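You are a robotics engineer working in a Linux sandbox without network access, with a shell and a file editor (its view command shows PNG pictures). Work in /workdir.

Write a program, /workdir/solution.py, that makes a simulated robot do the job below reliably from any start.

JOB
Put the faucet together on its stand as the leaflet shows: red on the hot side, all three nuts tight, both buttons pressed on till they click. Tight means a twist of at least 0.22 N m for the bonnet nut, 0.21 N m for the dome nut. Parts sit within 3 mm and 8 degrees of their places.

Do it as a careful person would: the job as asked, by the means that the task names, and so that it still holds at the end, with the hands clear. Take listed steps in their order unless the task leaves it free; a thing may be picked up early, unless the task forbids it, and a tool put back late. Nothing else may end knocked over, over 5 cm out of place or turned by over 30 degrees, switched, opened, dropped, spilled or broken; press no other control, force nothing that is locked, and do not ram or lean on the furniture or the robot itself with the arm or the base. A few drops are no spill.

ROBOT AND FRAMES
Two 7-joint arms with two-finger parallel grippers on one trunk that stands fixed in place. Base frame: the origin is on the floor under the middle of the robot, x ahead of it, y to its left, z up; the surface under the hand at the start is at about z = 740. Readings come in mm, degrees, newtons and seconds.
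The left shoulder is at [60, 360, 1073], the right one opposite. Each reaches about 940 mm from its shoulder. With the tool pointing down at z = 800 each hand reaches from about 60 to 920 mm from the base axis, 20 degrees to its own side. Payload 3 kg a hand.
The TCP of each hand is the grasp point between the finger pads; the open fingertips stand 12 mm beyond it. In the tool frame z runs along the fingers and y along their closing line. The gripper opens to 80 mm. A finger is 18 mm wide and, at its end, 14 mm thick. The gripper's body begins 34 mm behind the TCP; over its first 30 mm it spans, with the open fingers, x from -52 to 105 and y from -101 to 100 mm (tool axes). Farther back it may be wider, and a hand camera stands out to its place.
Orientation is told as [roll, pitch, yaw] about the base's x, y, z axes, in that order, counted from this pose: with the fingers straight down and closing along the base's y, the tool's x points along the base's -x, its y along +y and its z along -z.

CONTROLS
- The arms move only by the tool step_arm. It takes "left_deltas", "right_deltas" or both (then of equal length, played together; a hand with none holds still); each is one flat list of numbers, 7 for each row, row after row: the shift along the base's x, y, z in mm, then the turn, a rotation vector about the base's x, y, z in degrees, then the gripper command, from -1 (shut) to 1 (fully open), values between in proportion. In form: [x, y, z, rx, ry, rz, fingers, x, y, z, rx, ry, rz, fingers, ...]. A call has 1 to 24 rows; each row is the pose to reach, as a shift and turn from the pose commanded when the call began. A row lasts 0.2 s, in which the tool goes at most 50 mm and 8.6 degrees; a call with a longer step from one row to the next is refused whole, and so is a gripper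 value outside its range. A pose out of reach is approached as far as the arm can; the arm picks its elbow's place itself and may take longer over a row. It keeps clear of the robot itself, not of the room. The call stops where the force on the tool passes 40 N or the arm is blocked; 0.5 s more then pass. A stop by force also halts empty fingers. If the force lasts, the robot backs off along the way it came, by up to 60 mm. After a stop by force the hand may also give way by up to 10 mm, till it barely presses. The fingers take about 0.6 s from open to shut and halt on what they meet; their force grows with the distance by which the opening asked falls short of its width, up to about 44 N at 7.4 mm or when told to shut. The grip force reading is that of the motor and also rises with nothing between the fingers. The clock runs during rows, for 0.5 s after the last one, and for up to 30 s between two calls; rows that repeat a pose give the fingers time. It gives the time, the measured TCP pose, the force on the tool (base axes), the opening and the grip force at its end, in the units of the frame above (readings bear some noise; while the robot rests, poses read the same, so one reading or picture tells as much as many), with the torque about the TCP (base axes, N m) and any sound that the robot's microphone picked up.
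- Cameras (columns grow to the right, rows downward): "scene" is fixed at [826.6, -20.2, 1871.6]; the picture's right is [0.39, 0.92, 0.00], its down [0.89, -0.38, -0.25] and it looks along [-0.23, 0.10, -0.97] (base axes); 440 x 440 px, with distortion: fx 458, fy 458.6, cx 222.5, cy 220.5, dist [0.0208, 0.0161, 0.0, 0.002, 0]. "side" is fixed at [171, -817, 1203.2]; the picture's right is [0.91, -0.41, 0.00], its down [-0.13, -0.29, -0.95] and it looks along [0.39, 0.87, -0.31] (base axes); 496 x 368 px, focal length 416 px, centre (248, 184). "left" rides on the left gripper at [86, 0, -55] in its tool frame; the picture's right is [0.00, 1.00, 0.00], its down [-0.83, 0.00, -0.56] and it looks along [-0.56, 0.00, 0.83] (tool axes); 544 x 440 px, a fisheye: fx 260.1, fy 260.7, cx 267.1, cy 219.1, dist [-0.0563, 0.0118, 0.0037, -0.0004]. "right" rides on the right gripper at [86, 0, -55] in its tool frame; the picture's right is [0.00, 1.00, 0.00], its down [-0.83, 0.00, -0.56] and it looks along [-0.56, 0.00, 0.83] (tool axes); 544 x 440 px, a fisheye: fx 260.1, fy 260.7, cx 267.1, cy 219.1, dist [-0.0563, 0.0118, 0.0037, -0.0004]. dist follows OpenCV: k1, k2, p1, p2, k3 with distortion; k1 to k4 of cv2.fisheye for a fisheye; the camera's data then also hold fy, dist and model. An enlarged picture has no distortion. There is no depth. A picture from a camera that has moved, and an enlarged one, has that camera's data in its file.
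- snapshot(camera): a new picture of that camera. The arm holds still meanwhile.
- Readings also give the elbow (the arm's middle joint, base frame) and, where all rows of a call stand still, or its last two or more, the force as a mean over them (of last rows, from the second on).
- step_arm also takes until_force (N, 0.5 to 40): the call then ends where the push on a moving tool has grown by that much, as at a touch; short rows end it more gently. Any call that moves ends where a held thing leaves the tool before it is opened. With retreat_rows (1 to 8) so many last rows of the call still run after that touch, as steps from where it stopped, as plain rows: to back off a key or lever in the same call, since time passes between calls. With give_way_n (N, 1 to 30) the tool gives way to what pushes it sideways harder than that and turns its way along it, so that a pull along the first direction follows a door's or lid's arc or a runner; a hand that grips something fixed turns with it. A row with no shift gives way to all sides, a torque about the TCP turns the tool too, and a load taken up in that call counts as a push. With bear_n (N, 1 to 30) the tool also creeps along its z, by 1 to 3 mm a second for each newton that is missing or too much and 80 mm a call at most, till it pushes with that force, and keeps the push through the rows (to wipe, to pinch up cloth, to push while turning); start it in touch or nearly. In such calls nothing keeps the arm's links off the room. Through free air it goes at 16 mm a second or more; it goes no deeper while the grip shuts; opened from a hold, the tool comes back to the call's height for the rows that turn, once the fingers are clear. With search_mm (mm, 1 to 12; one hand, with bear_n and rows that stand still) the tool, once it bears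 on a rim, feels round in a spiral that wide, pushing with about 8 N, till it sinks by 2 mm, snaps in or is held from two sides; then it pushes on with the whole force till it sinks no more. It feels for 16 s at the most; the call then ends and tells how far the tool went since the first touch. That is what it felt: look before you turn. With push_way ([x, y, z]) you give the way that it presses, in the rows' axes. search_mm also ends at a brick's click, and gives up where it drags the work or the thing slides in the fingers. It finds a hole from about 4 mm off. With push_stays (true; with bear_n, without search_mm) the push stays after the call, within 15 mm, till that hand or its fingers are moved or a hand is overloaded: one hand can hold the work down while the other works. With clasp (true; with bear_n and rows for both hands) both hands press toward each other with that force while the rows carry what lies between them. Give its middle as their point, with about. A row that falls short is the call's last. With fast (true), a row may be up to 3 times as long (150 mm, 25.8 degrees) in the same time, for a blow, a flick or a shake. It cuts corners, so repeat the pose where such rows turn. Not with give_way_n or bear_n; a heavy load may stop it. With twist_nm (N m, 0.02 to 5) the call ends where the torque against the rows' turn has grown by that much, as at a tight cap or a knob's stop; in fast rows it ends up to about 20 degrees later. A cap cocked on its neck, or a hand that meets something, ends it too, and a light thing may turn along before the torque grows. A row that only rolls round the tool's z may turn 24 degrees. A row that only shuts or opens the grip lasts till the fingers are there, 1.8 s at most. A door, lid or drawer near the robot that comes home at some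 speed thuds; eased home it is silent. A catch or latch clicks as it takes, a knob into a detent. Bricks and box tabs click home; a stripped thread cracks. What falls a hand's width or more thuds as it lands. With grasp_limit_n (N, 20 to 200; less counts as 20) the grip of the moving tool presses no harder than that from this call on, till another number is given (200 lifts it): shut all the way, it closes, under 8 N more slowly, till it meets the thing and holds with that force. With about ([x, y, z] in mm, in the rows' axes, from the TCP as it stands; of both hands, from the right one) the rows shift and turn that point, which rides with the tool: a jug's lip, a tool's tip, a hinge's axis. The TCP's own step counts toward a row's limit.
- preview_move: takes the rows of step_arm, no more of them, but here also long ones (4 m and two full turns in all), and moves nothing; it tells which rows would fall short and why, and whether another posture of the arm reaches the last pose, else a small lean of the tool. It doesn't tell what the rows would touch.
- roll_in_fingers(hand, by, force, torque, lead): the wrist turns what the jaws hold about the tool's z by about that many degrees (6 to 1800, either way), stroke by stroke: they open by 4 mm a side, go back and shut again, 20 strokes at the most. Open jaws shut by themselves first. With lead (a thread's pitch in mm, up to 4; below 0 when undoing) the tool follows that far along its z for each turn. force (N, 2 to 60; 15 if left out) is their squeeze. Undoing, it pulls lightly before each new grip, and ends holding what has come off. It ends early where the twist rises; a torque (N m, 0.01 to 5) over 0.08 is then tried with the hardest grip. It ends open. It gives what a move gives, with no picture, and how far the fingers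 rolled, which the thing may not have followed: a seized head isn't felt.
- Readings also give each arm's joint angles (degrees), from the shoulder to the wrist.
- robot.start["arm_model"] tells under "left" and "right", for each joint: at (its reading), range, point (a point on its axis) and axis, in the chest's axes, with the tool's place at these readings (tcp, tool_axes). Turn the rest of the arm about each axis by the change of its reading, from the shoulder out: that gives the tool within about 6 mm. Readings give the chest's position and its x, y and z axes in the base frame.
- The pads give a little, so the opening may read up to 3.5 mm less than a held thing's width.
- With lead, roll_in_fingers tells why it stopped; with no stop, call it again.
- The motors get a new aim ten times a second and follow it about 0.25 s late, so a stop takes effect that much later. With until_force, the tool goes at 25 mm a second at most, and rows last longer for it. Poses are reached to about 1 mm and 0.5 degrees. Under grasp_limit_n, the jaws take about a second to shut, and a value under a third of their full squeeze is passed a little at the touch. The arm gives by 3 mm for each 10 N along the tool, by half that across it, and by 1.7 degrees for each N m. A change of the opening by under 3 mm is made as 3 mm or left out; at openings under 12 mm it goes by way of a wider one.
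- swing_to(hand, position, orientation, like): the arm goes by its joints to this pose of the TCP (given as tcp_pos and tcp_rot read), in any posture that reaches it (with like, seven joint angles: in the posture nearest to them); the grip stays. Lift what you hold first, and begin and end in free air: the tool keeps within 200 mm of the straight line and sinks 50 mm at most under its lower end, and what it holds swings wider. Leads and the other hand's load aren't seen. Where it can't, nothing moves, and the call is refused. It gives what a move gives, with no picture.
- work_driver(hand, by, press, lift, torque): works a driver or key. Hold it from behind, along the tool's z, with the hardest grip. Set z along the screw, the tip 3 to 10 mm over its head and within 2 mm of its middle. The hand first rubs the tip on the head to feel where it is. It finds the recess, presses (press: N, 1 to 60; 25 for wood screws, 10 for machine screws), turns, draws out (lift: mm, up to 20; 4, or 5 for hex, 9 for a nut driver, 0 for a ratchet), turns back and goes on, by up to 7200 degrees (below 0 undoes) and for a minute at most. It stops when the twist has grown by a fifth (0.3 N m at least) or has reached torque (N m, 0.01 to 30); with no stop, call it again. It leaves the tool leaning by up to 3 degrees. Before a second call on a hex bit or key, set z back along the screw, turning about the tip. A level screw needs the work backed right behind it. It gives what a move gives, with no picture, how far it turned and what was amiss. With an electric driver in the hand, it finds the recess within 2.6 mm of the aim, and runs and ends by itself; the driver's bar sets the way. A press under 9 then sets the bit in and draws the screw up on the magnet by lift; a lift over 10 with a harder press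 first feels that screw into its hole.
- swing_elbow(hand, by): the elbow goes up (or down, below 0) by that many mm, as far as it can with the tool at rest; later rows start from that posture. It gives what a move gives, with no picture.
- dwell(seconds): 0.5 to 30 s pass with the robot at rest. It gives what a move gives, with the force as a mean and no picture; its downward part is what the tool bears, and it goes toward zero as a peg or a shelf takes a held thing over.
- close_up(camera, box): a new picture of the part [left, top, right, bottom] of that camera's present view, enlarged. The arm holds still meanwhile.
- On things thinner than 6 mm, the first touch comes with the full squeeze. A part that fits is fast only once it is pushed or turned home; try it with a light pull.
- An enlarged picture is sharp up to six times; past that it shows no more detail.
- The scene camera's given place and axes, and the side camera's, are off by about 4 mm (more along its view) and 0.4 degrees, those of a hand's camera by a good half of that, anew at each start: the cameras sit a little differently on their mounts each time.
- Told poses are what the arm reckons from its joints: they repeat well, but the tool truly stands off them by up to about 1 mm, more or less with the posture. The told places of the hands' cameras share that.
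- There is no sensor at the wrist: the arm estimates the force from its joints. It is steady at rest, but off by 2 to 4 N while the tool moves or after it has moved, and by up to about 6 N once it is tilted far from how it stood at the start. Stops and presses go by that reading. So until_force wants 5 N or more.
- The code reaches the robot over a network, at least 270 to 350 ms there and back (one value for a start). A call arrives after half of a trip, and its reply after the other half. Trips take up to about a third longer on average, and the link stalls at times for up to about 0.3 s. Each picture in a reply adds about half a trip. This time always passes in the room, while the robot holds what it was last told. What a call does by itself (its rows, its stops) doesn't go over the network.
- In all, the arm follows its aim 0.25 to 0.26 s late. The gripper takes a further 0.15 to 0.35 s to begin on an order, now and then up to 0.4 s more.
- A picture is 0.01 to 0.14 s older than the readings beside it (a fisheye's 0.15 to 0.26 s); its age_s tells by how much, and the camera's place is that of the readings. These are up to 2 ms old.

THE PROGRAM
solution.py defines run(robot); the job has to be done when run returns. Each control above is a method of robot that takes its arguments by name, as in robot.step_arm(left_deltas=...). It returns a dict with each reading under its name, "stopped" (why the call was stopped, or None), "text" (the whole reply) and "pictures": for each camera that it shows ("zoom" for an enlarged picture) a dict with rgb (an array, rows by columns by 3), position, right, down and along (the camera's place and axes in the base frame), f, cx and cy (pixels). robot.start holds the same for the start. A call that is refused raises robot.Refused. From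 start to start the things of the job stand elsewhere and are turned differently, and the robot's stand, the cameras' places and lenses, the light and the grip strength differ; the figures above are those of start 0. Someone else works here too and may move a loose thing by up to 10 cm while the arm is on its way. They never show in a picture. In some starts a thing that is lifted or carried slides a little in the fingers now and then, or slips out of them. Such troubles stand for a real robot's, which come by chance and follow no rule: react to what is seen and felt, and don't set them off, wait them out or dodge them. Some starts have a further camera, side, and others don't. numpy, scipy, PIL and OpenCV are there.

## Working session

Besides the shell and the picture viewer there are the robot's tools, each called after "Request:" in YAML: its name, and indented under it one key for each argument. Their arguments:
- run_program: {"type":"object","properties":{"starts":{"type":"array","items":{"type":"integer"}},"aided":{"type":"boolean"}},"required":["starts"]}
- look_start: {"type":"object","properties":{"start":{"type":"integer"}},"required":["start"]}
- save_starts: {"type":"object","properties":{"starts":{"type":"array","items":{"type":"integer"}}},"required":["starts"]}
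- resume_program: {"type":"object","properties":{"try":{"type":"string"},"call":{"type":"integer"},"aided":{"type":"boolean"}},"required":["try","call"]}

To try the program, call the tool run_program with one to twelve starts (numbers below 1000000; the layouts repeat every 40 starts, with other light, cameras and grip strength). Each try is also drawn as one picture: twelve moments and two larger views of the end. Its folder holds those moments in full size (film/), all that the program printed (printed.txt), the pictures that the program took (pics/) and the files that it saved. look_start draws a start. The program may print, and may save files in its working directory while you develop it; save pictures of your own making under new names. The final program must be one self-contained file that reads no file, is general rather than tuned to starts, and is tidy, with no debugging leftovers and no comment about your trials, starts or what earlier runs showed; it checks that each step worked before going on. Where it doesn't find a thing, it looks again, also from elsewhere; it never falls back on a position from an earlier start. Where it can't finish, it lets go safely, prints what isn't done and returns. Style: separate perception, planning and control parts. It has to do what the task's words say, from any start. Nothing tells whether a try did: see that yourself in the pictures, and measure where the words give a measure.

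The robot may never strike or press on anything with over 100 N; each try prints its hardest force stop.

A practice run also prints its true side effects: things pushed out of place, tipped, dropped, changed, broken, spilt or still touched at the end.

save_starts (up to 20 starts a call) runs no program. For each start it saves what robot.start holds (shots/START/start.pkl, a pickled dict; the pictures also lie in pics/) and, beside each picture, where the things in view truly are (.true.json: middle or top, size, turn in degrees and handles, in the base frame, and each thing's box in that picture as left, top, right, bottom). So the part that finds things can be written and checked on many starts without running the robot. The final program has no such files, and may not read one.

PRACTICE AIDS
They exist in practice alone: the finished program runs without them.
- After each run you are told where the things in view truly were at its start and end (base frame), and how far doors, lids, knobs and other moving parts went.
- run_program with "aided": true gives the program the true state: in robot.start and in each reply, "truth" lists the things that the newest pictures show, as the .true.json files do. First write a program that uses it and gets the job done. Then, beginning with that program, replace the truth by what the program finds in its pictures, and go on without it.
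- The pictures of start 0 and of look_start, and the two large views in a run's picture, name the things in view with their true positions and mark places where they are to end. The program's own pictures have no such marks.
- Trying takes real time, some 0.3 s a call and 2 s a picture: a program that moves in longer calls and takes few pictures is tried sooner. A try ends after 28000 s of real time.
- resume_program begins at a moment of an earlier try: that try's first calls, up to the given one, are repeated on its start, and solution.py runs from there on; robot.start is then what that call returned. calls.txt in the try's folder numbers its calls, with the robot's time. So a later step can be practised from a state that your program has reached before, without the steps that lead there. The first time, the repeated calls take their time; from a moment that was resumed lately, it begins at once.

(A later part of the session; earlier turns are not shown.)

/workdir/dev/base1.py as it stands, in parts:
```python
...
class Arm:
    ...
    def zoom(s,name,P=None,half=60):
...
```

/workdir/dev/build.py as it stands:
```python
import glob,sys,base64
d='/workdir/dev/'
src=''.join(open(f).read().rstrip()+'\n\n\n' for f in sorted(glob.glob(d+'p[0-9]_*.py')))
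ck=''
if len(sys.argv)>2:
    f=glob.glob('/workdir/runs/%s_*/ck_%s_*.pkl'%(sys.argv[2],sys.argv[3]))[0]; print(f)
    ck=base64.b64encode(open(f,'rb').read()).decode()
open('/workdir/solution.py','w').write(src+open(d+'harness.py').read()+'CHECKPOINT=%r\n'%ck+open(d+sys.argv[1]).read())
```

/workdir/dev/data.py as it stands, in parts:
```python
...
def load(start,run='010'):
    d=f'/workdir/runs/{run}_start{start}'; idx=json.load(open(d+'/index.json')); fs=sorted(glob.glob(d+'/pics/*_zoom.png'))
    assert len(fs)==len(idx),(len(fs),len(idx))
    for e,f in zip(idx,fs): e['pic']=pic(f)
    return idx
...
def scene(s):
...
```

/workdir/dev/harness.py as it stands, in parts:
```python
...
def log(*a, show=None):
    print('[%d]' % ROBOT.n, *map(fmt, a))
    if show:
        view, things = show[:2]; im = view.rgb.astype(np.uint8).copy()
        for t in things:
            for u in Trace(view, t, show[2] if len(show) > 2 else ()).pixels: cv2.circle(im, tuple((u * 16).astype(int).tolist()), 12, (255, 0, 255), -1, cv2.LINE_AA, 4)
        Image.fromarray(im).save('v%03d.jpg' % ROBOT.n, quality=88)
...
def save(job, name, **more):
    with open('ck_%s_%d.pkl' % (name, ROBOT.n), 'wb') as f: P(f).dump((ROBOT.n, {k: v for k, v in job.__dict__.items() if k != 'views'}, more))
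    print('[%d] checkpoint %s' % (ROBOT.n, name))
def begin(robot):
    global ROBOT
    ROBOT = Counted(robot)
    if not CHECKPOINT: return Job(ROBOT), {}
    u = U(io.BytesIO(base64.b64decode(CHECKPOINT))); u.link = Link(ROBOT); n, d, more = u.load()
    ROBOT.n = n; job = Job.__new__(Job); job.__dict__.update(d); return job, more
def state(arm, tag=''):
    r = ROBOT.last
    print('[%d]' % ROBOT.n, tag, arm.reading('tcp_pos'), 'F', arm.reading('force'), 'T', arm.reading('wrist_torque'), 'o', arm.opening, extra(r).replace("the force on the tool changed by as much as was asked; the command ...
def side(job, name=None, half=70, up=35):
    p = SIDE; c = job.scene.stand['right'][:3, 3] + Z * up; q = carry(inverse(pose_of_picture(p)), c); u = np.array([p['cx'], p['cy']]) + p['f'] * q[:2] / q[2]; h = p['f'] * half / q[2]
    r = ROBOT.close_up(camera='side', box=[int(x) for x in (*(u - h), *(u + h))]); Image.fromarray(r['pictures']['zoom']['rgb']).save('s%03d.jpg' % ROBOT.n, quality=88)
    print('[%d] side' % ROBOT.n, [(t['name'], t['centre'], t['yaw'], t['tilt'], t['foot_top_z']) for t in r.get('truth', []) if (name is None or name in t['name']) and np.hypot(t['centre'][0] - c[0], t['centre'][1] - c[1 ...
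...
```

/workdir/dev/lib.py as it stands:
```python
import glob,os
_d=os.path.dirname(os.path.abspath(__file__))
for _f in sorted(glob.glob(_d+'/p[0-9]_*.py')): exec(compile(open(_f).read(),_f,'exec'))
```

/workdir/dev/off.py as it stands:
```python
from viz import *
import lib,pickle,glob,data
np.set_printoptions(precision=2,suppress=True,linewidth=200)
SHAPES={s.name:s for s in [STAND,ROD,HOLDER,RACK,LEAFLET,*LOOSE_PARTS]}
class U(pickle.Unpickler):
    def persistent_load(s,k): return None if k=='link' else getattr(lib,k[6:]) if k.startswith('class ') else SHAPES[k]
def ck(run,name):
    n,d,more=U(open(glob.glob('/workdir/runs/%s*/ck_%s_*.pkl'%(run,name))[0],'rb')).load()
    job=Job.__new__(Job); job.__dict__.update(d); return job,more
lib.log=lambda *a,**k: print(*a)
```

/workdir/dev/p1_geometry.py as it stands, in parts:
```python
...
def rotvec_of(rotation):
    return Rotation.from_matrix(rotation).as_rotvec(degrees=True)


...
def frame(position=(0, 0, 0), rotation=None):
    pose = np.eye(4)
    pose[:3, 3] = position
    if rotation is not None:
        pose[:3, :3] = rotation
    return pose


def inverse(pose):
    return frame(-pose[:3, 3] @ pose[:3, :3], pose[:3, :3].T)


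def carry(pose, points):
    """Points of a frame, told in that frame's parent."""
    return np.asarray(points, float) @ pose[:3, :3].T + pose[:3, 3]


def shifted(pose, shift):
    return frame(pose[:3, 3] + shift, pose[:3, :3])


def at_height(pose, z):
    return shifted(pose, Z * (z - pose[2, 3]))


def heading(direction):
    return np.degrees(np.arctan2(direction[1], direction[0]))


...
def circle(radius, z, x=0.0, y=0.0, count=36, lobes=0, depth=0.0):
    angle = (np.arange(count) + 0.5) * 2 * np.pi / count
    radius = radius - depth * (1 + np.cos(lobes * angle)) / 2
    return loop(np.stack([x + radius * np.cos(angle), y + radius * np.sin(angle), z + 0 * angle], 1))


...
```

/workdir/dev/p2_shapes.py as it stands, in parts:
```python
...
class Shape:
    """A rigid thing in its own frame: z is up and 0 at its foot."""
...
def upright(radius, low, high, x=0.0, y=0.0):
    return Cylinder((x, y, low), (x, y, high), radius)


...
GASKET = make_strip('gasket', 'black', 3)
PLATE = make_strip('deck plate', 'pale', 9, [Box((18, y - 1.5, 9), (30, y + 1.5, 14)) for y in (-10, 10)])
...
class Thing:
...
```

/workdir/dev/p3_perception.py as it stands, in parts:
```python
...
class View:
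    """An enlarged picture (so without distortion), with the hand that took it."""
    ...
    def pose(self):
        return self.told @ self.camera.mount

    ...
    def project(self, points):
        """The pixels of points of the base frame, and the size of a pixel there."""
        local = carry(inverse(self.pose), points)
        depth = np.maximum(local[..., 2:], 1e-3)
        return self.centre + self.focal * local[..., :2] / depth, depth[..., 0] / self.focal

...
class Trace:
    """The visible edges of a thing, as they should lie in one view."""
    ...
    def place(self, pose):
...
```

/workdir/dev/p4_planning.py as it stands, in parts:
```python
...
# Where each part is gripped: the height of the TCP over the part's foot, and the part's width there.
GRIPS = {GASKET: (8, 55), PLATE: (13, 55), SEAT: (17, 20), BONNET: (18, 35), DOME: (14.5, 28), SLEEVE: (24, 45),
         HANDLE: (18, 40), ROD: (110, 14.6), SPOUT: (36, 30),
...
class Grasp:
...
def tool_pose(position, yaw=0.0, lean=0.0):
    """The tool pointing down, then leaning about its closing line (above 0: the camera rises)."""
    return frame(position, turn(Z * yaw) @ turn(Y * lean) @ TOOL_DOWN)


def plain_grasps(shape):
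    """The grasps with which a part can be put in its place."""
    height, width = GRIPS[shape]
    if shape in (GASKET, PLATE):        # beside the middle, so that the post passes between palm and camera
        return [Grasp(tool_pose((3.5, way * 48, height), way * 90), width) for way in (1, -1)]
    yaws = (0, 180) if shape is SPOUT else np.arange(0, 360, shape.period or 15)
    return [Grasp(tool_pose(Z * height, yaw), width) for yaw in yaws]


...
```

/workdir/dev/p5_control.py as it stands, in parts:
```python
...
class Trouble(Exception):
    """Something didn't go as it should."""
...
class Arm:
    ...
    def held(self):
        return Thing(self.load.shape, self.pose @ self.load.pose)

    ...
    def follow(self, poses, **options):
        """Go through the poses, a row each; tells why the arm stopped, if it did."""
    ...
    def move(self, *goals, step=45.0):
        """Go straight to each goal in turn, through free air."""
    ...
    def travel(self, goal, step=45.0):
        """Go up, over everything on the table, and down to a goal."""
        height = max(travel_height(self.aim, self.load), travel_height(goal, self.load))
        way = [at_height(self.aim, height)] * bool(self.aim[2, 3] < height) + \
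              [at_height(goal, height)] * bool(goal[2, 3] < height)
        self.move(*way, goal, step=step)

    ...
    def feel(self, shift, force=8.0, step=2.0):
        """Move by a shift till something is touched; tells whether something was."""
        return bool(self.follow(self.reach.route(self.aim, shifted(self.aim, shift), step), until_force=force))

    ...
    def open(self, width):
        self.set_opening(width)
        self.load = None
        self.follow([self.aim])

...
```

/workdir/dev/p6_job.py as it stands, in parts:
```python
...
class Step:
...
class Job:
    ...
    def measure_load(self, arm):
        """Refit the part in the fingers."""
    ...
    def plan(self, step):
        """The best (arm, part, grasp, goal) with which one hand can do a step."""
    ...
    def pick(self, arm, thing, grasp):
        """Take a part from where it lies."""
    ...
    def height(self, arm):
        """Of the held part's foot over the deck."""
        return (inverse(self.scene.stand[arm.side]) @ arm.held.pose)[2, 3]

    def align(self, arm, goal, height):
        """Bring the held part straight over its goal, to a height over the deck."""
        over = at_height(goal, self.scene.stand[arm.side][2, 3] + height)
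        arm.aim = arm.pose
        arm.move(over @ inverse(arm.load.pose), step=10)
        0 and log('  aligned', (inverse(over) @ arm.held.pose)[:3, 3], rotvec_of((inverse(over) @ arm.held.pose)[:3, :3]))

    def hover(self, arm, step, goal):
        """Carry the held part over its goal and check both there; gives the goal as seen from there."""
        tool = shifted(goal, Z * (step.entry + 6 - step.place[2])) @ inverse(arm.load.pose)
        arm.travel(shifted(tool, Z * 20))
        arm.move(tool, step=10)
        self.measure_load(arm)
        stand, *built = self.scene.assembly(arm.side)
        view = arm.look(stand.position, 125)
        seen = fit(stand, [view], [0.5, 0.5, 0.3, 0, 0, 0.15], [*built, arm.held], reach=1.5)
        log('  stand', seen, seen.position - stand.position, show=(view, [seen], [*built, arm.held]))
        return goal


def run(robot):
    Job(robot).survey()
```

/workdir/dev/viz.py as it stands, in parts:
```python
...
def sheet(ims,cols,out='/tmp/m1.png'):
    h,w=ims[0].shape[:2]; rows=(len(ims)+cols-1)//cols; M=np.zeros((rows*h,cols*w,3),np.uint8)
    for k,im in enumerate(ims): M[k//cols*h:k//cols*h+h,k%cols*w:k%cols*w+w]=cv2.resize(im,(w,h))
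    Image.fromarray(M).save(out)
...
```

View /tmp/m1.png

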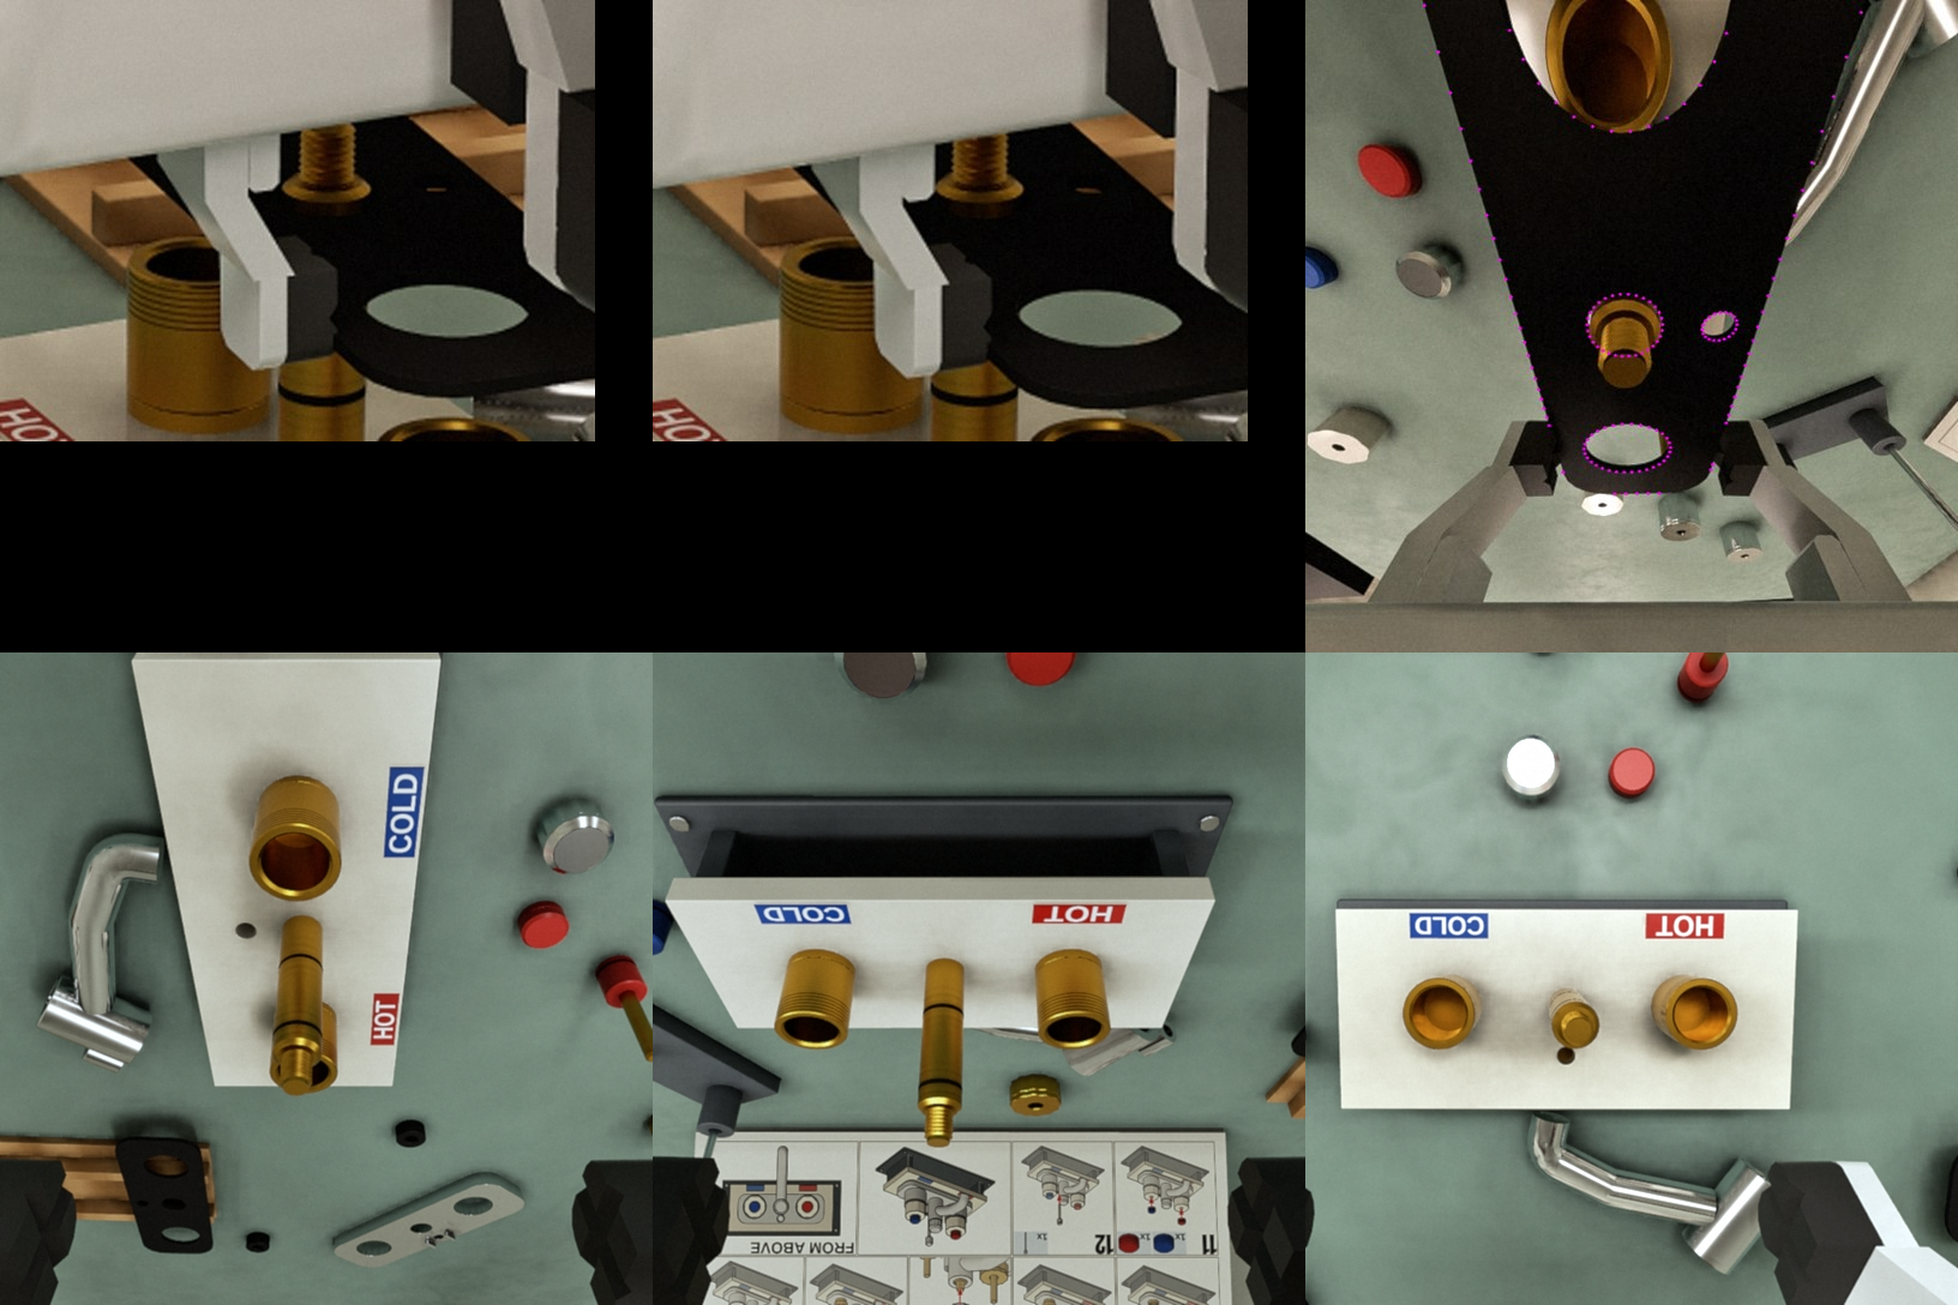

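```bash
cd /workdir/dev; ls ../runs/015_start0/pics ../runs/013_start0/pics; cat > t14.py <<'E'
from off import *
job,m=ck('013','hover'); arm=m['arm']
POST=Shape('p',[upright(8,0,61),upright(5,63,74)],[circle(8,61),circle(6.5,63),circle(4.3,75)]+[circle(r,30,y=y) for r in(11,13.3) for y in(51,-51)])
ims=[]
for f in sorted(glob.glob('/workdir/runs/013_start0/pics/*zoom.png'))[-7:]+sorted(glob.glob('/workdir/runs/015_start0/pics/*zoom.png')):
    p=data.pic(f)
    if p['position'][2]>1100: continue
    v=View(p,arm.camera); th=Thing(POST,job.scene.stand['left']); print(f[-30:],v.eye)
    u,sc=v.project(carry(th.pose,(0,0,64))); w=18/sc; k=500/(2*w)
    im=cv2.warpAffine((255*(v.rgb/255)**.6).astype(np.uint8),np.array([[k,0,-(u[0]-w)*k],[0,k,-(u[1]-w)*k]]),(500,500),flags=cv2.INTER_CUBIC)
    for q in Trace(v,th).pixels: cv2.circle(im,tuple(((q-u+w)*k).astype(int).tolist()),2,(255,0,255),-1)
    ims.append(im)
sheet(ims,4)
E
python t14.py
```

```text
../runs/013_start0/pics:
057_zoom.json
057_zoom.png
060_zoom.json
060_zoom.png
061_zoom.json
061_zoom.png
063_zoom.json
063_zoom.png
068_zoom.json
068_zoom.png
073_zoom.json
073_zoom.png
074_zoom.json
074_zoom.png
078_zoom.json
078_zoom.png
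079_zoom.json
079_zoom.png
082_zoom.json
082_zoom.png
083_zoom.json
083_zoom.png
085_zoom.json
085_zoom.png
089_zoom.json
089_zoom.png

../runs/015_start0/pics:
080_zoom.json
080_zoom.png
084_zoom.json
084_zoom.png
087_zoom.json
087_zoom.png
088_zoom.json
088_zoom.png
090_zoom.json
090_zoom.png
091_zoom.json
091_zoom.png
s/013_start0/pics/074_zoom.png [626.66  84.68 929.16]
s/013_start0/pics/078_zoom.png [625.32  83.98 914.45]
s/013_start0/pics/082_zoom.png [625.63  83.71 909.82]
s/015_start0/pics/080_zoom.png [625.22  84.28 914.45]
s/015_start0/pics/084_zoom.png [626.44  83.72 909.71]
s/015_start0/pics/087_zoom.png [627.35  83.   904.37]
s/015_start0/pics/090_zoom.png [627.27  82.45 903.92]
```

View /tmp/m1.png

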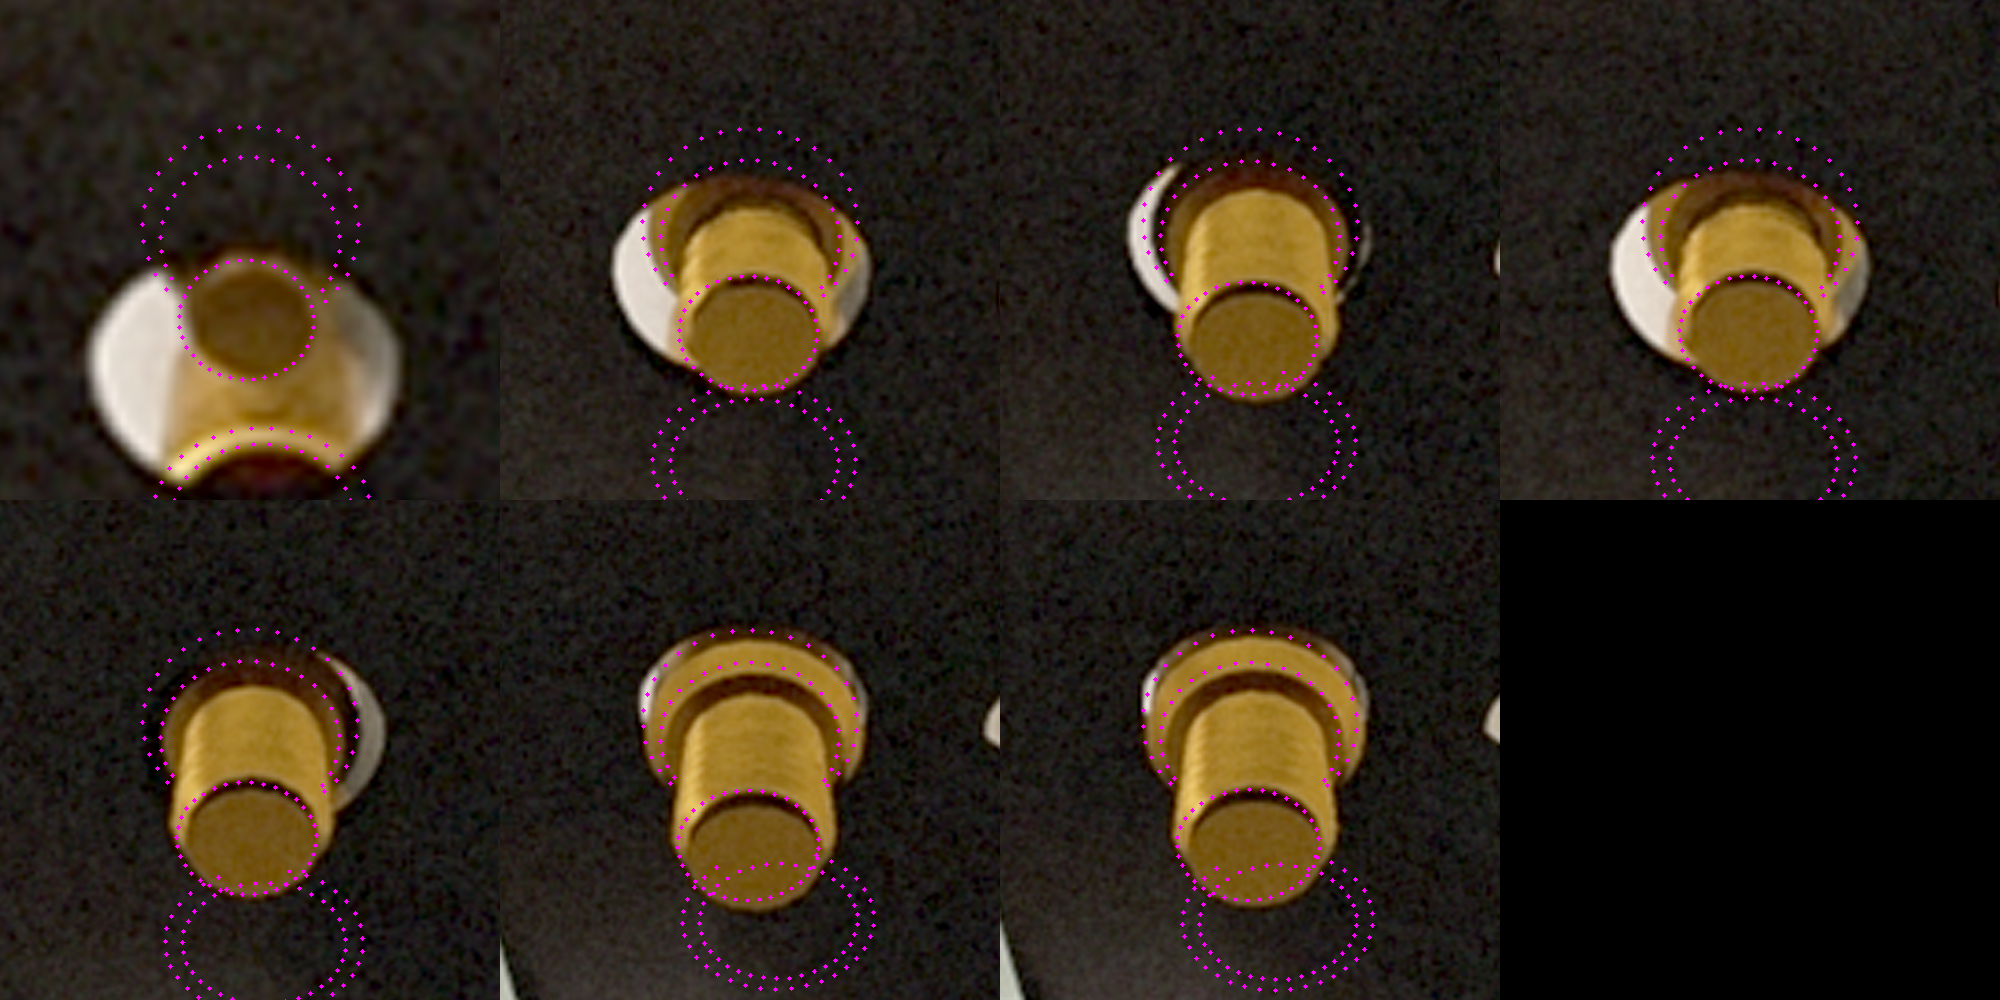

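```bash
cd /workdir/dev; cat > x2.py <<'E'
def run(robot):
    job,m=begin(robot); arm,goal=m['arm'],m['goal']; job.measure_load(arm)
    def rep(t): rel=inverse(job.scene.stand[arm.side])@arm.held.pose; state(arm,'%s h %s y%.1f'%(t,rel[:3,3],heading(rel[:,0])))
    job.align(arm,shifted(goal,(.2,-.4,0)),64); rep('al')
    for k in range(5):
        a=np.arange(1,20)*2*np.pi/6; r=1.2*np.minimum(1,np.minimum(np.arange(1,20),np.arange(18,-1,-1))/2)
        arm.follow([shifted(arm.aim,(q*np.cos(t),q*np.sin(t),0)) for q,t in zip(r,a)],bear_n=5); rep('circ')
    job.measure_load(arm); side(job,'gasket')
E
python build.py x2.py 013 hover
```

```text
/workdir/runs/013_start0/ck_hover_60.pkl
```

Request:
resume_program:
  try: "013_start0"
  call: 60
  aided: true

```text
start 0: the program ran to its end; ended at 129 s after 9 calls; force stops 0; side effects: fc gasket is still touched; picture: runs/016_start0/film.png
truly, at the start (base frame, mm): deck gasket middle [729.0, 328.0, 759.0], turned -94.0 degrees; deck plate middle [539.0, 391.0, 747.0], turned 46.0 degrees; valve seat middle [673.0, 426.0, 745.0], turned 22.0 degrees; red cartridge middle [468.0, 116.0, 770.0], turned -121.0 degrees; trim sleeve middle [666.0, -260.0, 755.0], turned 88.0 degrees; faucet handle middle [392.0, -95.0, 752.0], turned -36.0 degrees; valve seat middle [560.0, 262.0, 745.0], turned 29.0 degrees; blue cartridge middle [645.0, -94.0, 770.0], turned 158.0 degrees; trim sleeve middle [747.0, -335.0, 755.0], turned 8.0 degrees; faucet handle middle [585.0, -205.0, 752.0], turned 114.0 degrees; faucet spout middle [720.0, 98.0, 753.0], turned 54.0 degrees; lift rod middle [815.0, -111.0, 810.0], turned -61.0 degrees; bonnet nut middle [387.0, 250.0, 748.0], turned -113.0 degrees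; red index button middle [513.0, 84.0, 745.0], turned 154.0 degrees; bonnet nut middle [830.0, 103.0, 748.0], turned -7.0 degrees; blue index button middle [443.0, 40.0, 745.0], turned 124.0 degrees
truly, at the end (base frame, mm): deck gasket middle [629.0, 50.0, 851.0], turned -90.0 degrees; deck plate middle [539.0, 391.0, 747.0], turned 46.0 degrees; valve seat middle [673.0, 426.0, 745.0], turned 22.0 degrees; red cartridge middle [468.0, 116.0, 770.0], turned -121.0 degrees; trim sleeve middle [666.0, -260.0, 755.0], turned 88.0 degrees; faucet handle middle [392.0, -95.0, 752.0], turned -36.0 degrees; valve seat middle [560.0, 262.0, 745.0], turned 29.0 degrees; blue cartridge middle [645.0, -94.0, 770.0], turned 158.0 degrees; trim sleeve middle [747.0, -335.0, 755.0], turned 8.0 degrees; faucet handle middle [585.0, -205.0, 752.0], turned 114.0 degrees; faucet spout middle [720.0, 98.0, 753.0], turned 54.0 degrees; lift rod middle [815.0, -111.0, 810.0], turned -61.0 degrees; bonnet nut middle [387.0, 250.0, 748.0], turned -113.0 degrees; red index button middle [513.0, 84.0, 745.0], turned 154.0 degrees; bonnet nut middle [830.0, 103.0, 748.0], turned -7.0 degrees; blue index button middle [443.0, 40.0, 745.0], turned 124.0 degrees
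[61]   in hand gasket@[624.   50.6 856.4] y0.3 t0.4 s0.80 shift [ 0.19 -0.31  0.06] turn [ 0.33 -0.04  0.02]
[62] al h [ 0.73 -0.17 64.38] y-0.2 [628.5   2.2 863. ] F [-0.9 -0.1  0.4] T [-0.1  -0.14  0.13] o 53.7 
[63] circ h [ 0.83 -0.23 60.93] y-0.2 [628.6   2.1 859.3] F [-1.3 -0.2  4.5] T [ 0.09 -0.42  0.19] o 53.7 
[64] circ h [ 0.75 -0.23 60.63] y-0.1 [628.6   2.1 859. ] F [-1.1  0.3  3.8] T [ 0.04 -0.28  0.25] o 53.7 
[65] circ h [ 0.93 -0.14 60.44] y-0.2 [628.7   2.2 858.9] F [-0.7 -0.3  2.3] T [-0.03 -0.15  0.23] o 53.7 
[66] circ h [ 0.75 -0.13 60.13] y-0.1 [628.6   2.2 858.5] F [-0.9 -0.2  4. ] T [ 0.13 -0.19  0.21] o 53.7 
[67] circ h [ 0.85 -0.12 59.81] y-0.1 [628.7   2.2 858.1] F [0.4 1.3 3.5] T [-0.05 -0.18  0.17] o 53.7 
[68]   in hand gasket@[625.8  50.2 850.2] y-0.1 t1.0 s0.77 shift [-0.38  0.36 -0.07] turn [ 0.01  0.37 -0.01]
[69] side [('deck gasket', [629.0, 50.0, 851.0], -90.0, 1, [848.0, 854.0])]
```

```bash
cd /workdir/dev; cat > x3.py <<'E'
def run(robot):
    job,m=begin(robot); arm=m['arm']; rng=np.random.default_rng(0)
    arm.move(shifted(arm.aim,Z*70)); base=arm.aim
    def err(g): return np.r_[(arm.pose-g)[:2,3],rotvec_of(arm.pose[:3,:3]@g[:3,:3].T)[2]]
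    def spiral(r0,n=12,per=4,dz=0):
        k=np.arange(1,n+1); a=k*2*np.pi/per; r=r0*np.minimum(1-k/n,1)
        arm.follow([shifted(arm.aim,(q*np.cos(t),q*np.sin(t),dz*j/n)) for q,t,j in zip(r,a,k)])
    for mode in 'ABCD':
      for tr in range(4):
        g=shifted(base,np.r_[rng.uniform(-30,30,2),0]); arm.move(shifted(g,Z*25),g); E=[err(g)]
        for it in range(3):
            e=np.r_[err(g)[:2],0]
            if mode=='A': arm.move(shifted(arm.aim,-e))
            if mode=='B':
                if it: arm.aim=arm.aim; arm.move(shifted(arm.aim,-e))
                spiral(3)
            if mode=='C': t=shifted(arm.aim,-e); arm.move(shifted(t,Z*10),t,step=5)
            if mode=='D': t=shifted(arm.aim,-e); arm.move(shifted(t,(5,5,8)),shifted(t,Z*6),t,step=5)
            E.append(err(g))
        for k in range(3): arm.feel(-Z*10,10,2); E.append(err(g))
        print(mode,' '.join('%+.1f,%+.1f'%tuple(e[:2])+(' |' if i in(0,3) else '') for i,e in enumerate(E)),'yaw %.1f'%E[-1][2])
E
python build.py x3.py 013 hover
```

```text
/workdir/runs/013_start0/ck_hover_60.pkl
```

Request:
resume_program:
  try: "013_start0"
  call: 60
  aided: true

```text
start 0: the program ran to its end; ended at 332 s after 121 calls; force stops 0; side effects: fc gasket is still touched; picture: runs/017_start0/film.png
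truly, at the start (base frame, mm): deck gasket middle [729.0, 328.0, 759.0], turned -94.0 degrees; deck plate middle [539.0, 391.0, 747.0], turned 46.0 degrees; valve seat middle [673.0, 426.0, 745.0], turned 22.0 degrees; red cartridge middle [468.0, 116.0, 770.0], turned -121.0 degrees; trim sleeve middle [666.0, -260.0, 755.0], turned 88.0 degrees; faucet handle middle [392.0, -95.0, 752.0], turned -36.0 degrees; valve seat middle [560.0, 262.0, 745.0], turned 29.0 degrees; blue cartridge middle [645.0, -94.0, 770.0], turned 158.0 degrees; trim sleeve middle [747.0, -335.0, 755.0], turned 8.0 degrees; faucet handle middle [585.0, -205.0, 752.0], turned 114.0 degrees; faucet spout middle [720.0, 98.0, 753.0], turned 54.0 degrees; lift rod middle [815.0, -111.0, 810.0], turned -61.0 degrees; bonnet nut middle [387.0, 250.0, 748.0], turned -113.0 degrees; red index button middle [513.0, 84.0, 745.0], turned 154.0 degrees; bonnet nut middle [830.0, 103.0, 748.0], turned -7.0 degrees; blue index button middle [443.0, 40.0, 745.0], turned 124.0 degrees
truly, at the end (base frame, mm): deck gasket middle [640.0, 44.0, 897.0], turned -90.0 degrees; deck plate middle [539.0, 391.0, 747.0], turned 46.0 degrees; valve seat middle [673.0, 426.0, 745.0], turned 22.0 degrees; red cartridge middle [468.0, 116.0, 770.0], turned -121.0 degrees; trim sleeve middle [666.0, -260.0, 755.0], turned 88.0 degrees; faucet handle middle [392.0, -95.0, 752.0], turned -36.0 degrees; valve seat middle [560.0, 262.0, 745.0], turned 29.0 degrees; blue cartridge middle [645.0, -94.0, 770.0], turned 158.0 degrees; trim sleeve middle [747.0, -335.0, 755.0], turned 8.0 degrees; faucet handle middle [585.0, -205.0, 752.0], turned 114.0 degrees; faucet spout middle [720.0, 98.0, 753.0], turned 54.0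 degrees; lift rod middle [815.0, -111.0, 810.0], turned -61.0 degrees; bonnet nut middle [387.0, 250.0, 748.0], turned -113.0 degrees; red index button middle [513.0, 84.0, 745.0], turned 154.0 degrees; bonnet nut middle [830.0, 103.0, 748.0], turned -7.0 degrees; blue index button middle [443.0, 40.0, 745.0], turned 124.0 degrees
A +0.2,-0.7 | +0.1,-0.6 -0.0,+1.2 -0.3,+0.1 | -0.0,+0.1 -0.0,+0.1 +0.4,+0.2 yaw 0.3
A +0.1,-0.4 | +0.2,-0.3 +0.2,-0.3 -0.3,+1.1 | -0.6,+0.9 -0.7,+0.6 -0.9,+0.5 yaw 0.3
A +0.7,-0.3 | -0.3,-0.3 -0.3,-0.3 -0.1,+0.7 | +0.1,+0.9 +0.4,+1.1 +0.6,+0.7 yaw 0.1
A -0.1,+0.0 | -0.0,-0.1 -0.0,-0.1 -0.0,-0.1 | +0.4,-0.1 +0.5,-0.2 +0.5,+0.0 yaw 0.1
B -0.2,-0.5 | -0.4,-0.7 +0.1,+0.5 +0.4,-0.3 | +0.5,-0.1 +0.9,-0.0 +1.0,-0.0 yaw 0.2
B +0.5,-0.2 | +0.1,+0.0 -0.3,-0.2 -0.1,+0.3 | +0.2,+0.5 +0.2,+0.6 +0.5,+0.1 yaw 0.2
B +0.1,-0.1 | +0.7,-0.0 -0.2,-0.3 -0.5,+0.4 | -0.5,+0.5 -0.4,+0.6 -0.0,+0.3 yaw 0.1
B +0.3,+0.1 | -0.2,+0.4 +0.1,-0.8 -0.1,+0.7 | +0.0,+0.7 +0.3,+0.5 +0.2,+0.1 yaw 0.1
C +0.1,+0.6 | -0.1,-0.6 +0.2,-0.6 -0.4,+0.7 | +0.0,+0.6 -0.2,+0.2 +0.0,+0.2 yaw 0.1
C -0.2,-0.1 | +0.3,-0.1 +0.3,+0.1 -0.7,-0.2 | -0.6,-0.1 -0.3,-0.4 -0.2,+0.1 yaw 0.2
C +0.1,-0.4 | +0.2,+0.1 +0.2,+0.3 -0.1,-0.1 | -0.1,-0.1 -0.4,-0.2 -0.4,-0.2 yaw 0.1
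C +0.1,+0.4 | -0.2,+0.1 +0.3,-0.1 +0.2,-0.2 | +0.3,-0.1 +0.6,-0.0 +0.7,+0.1 yaw 0.1
D -0.0,-0.4 | +0.2,+0.5 -0.3,-0.0 +0.1,-0.2 | +0.4,-0.4 +0.4,-0.3 -0.2,-0.1 yaw 0.1
D -0.3,+0.3 | +0.5,-0.1 +0.1,+0.2 -0.2,-0.1 | +0.1,-0.4 +0.2,-0.3 -0.1,-0.3 yaw 0.2
D -0.3,-0.0 | +0.6,+0.1 -0.5,-0.2 -0.2,-0.0 | +0.1,+0.1 +0.1,+0.1 +0.6,-0.0 yaw 0.1
D -0.1,-0.8 | -0.0,+0.7 -0.4,-0.3 +0.4,+0.6 | +0.6,+0.4 +0.3,+0.3 +0.5,+0.5 yaw 0.2
```

```bash
cd /workdir/dev
python - <<'E'
s=open('p4_planning.py').read()
s=s.replace('''    if shape in (GASKET, PLATE):        # beside the middle, so that the post passes between palm and camera
        return [Grasp(tool_pose((3.5, way * 48, height), way * 90), width) for way in (1, -1)]''','''    if shape in (GASKET, PLATE):        # at the middle: held to one side, they wedge on the post
        return [Grasp(tool_pose((3.5, 0, height), yaw), width) for yaw in (90, -90)]''')
s=s.replace("GASKET: (8, 55), PLATE: (13, 55)","GASKET: (10.5, 55), PLATE: (14, 55)")
open('p4_planning.py','w').write(s)
s=open('p6_job.py').read()
a=s.index("    def align("); b=s.index("def run(robot)")
s=s[:a]+'''    def align(self, arm, goal, height):
        """Bring the held part straight over its goal, to a height over the deck."""
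        tool = at_height(goal, self.scene.stand[arm.side][2, 3] + height) @ inverse(arm.load.pose)
        arm.move(shifted(tool, Z * 5), tool, step=5)
        for _ in range(5):
            miss = (goal - arm.held.pose)[:3, 3] * (X + Y)
            if np.linalg.norm(miss) < 0.35:
                break
            arm.move(shifted(arm.aim, 0.7 * miss + Z * 4), shifted(arm.aim, 0.7 * miss), step=4)
        log('  aligned', _, miss[:2], rotvec_of((inverse(goal) @ arm.held.pose)[:3, :3]))

    def sink(self, arm, height, force):
        """Lower the held part to a height over the deck, as far as a force takes it."""
        while True:
            before = self.height(arm)
            stopped = arm.feel(Z * (height - before), force, 1.5)
            log('  sank', (inverse(self.scene.stand[arm.side]) @ arm.held.pose)[:3, 3], stopped)
            if not stopped or self.height(arm) < height + 0.7 or self.height(arm) > before - 1.5:
                return self.height(arm)

    def enter(self, arm, goal, entry, depth):
        """Thread the held part on, from the height at which it may first touch."""
        for offset in ((0, 0), (0, 0), (0.6, 0), (-0.6, 0), (0, 0.6), (0, -0.6)):
            self.align(arm, shifted(goal, (*offset, 0)), entry + 1.5)
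            if self.sink(arm, entry - depth, 8) < entry - depth + 1.2:
                return
        raise Trouble(f'the {arm.load.shape.name} would not go on')

    def hover(self, arm, step, goal):
        """Carry the held part over its goal and check it there."""
        tool = shifted(goal, Z * (step.entry + 8 - step.place[2])) @ inverse(arm.load.pose)
        arm.travel(tool)
        self.measure_load(arm)


'''+s[b:]
open('p6_job.py','w').write(s)
E
cat > x1.py <<'E'
def run(robot):
    job,_=begin(robot)
    for shape,z in ((GASKET,28.5),(PLATE,25)):
        step=Step('gasket',shape,(0,0,z+5),75,'')
        arm,thing,grasp,goal=job.plan(step); job.pick(arm,thing,grasp); job.hover(arm,step,goal)
        job.enter(arm,goal,63,8); job.sink(arm,32,15); state(arm); job.measure_load(arm)
        job.sink(arm,z,10); state(arm); side(job,shape.name)
        arm.open(63); side(job,shape.name); arm.move(shifted(arm.aim,Z*70))
        job.scene.built.append(Thing(shape,frame(Z*3*(shape is PLATE)))); save(job,shape.name[-5:])
E
python build.py x1.py 012 survey
```

```text
/workdir/runs/012_start0/ck_survey_44.pkl
```

Request:
resume_program:
  try: "012_start0"
  call: 44
  aided: true

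```text
start 0: the program crashed; ended at 150 s after 42 calls; force stops 0; side effects: fc gasket is still touched; picture: runs/018_start0/film.png
truly, at the start (base frame, mm): deck gasket middle [729.0, 328.0, 759.0], turned -94.0 degrees; deck plate middle [539.0, 391.0, 747.0], turned 46.0 degrees; valve seat middle [673.0, 426.0, 745.0], turned 22.0 degrees; red cartridge middle [468.0, 116.0, 770.0], turned -121.0 degrees; trim sleeve middle [666.0, -260.0, 755.0], turned 88.0 degrees; faucet handle middle [392.0, -95.0, 752.0], turned -36.0 degrees; valve seat middle [560.0, 262.0, 745.0], turned 29.0 degrees; blue cartridge middle [645.0, -94.0, 770.0], turned 158.0 degrees; trim sleeve middle [747.0, -335.0, 755.0], turned 8.0 degrees; faucet handle middle [585.0, -205.0, 752.0], turned 114.0 degrees; faucet spout middle [720.0, 98.0, 753.0], turned 54.0 degrees; lift rod middle [815.0, -111.0, 810.0], turned -61.0 degrees; bonnet nut middle [387.0, 250.0, 748.0], turned -113.0 degrees; red index button middle [513.0, 84.0, 745.0], turned 154.0 degrees; bonnet nut middle [830.0, 103.0, 748.0], turned -7.0 degrees; blue index button middle [443.0, 40.0, 745.0], turned 124.0 degrees
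truly, at the end (base frame, mm): deck gasket middle [629.0, 49.0, 852.0], turned -90.0 degrees; deck plate middle [539.0, 391.0, 747.0], turned 46.0 degrees; valve seat middle [673.0, 426.0, 745.0], turned 22.0 degrees; red cartridge middle [468.0, 116.0, 770.0], turned -121.0 degrees; trim sleeve middle [666.0, -260.0, 755.0], turned 88.0 degrees; faucet handle middle [392.0, -95.0, 752.0], turned -36.0 degrees; valve seat middle [560.0, 262.0, 745.0], turned 29.0 degrees; blue cartridge middle [645.0, -94.0, 770.0], turned 158.0 degrees; trim sleeve middle [747.0, -335.0, 755.0], turned 8.0 degrees; faucet handle middle [585.0, -205.0, 752.0], turned 114.0 degrees; faucet spout middle [720.0, 98.0, 753.0], turned 54.0 degrees; lift rod middle [815.0, -111.0, 810.0], turned -61.0 degrees; bonnet nut middle [387.0, 250.0, 748.0], turned -113.0 degrees; red index button middle [513.0, 84.0, 745.0], turned 154.0 degrees; bonnet nut middle [830.0, 103.0, 748.0], turned -7.0 degrees; blue index button middle [443.0, 40.0, 745.0], turned 124.0 degrees
[44] plans [(np.float64(4.1), 'left')]
[47]   locate gasket@[724.4 329.  758.4] y-3.5 t0.3 s0.90 moved [ 0.57 -0.06  0.23]
[49]   locate gasket@[724.5 329.  758.3] y-3.4 t0.8 s0.81 moved [ 0.08 -0.02 -0.14]
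[52]   gripped 54.30 43.3 [ 0.4  -0.18 -0.56]
[53]   in hand gasket@[724.4 329.  758.3] y-3.5 t0.5 s0.77 shift [-0.04  0.12  0.04] turn [0.31 0.07 0.05]
[56]   in hand gasket@[624.7  51.6 873.1] y-0.0 t0.5 s0.71 shift [-0.01  0.02 -0.02] turn [ 0.32 -0.11  0.01]
[59]   aligned 2 [0.13 0.13] [ 0.18  0.15 -0.08]
[60]   sank [ 0.47 -0.53 61.32] True
[61]   sank [ 0.51 -0.55 61.21] True
[67]   aligned 4 [-0.29  0.45] [ 0.08  0.05 -0.08]
[68]   sank [ 0.11  0.15 61.21] True
[69]   sank [ 0.11  0.15 61.21] True
[72]   aligned 2 [-0.29 -0.15] [ 0.08  0.05 -0.08]
[73]   sank [ 1.01 -0.45 60.71] True
[74]   sank [ 1.01 -0.45 60.71] True
[77]   aligned 2 [ 0.21 -0.28] [-0.22  0.05  0.22]
[78]   sank [-0.41  0.18 61.32] True
[79]   sank [-0.41  0.08 61.32] True
[81]   aligned 1 [-0.19 -0.28] [-0.22  0.05  0.22]
[82]   sank [ 0.39  0.48 60.82] True
[83]   sank [ 0.39  0.48 60.82] True
[84]   aligned 0 [-0.02  0.1 ] [ 0.28 -0.15 -0.28]
[85]   sank [ 0.42 -0.5  61.01] True
[86]   sank [ 0.42 -0.5  60.91] True
Traceback (most recent call last):
  File "solution.py", line 1357, in run
    job.enter(arm,goal,63,8); job.sink(arm,32,15); state(arm); job.measure_load(arm)
    ~~~~~~~~~^^^^^^^^^^^^^^^
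  File "solution.py", line 1285, in enter
    raise Trouble(f'the {arm.load.shape.name} would not go on')
<run_path>.Trouble: the gasket would not go on
```

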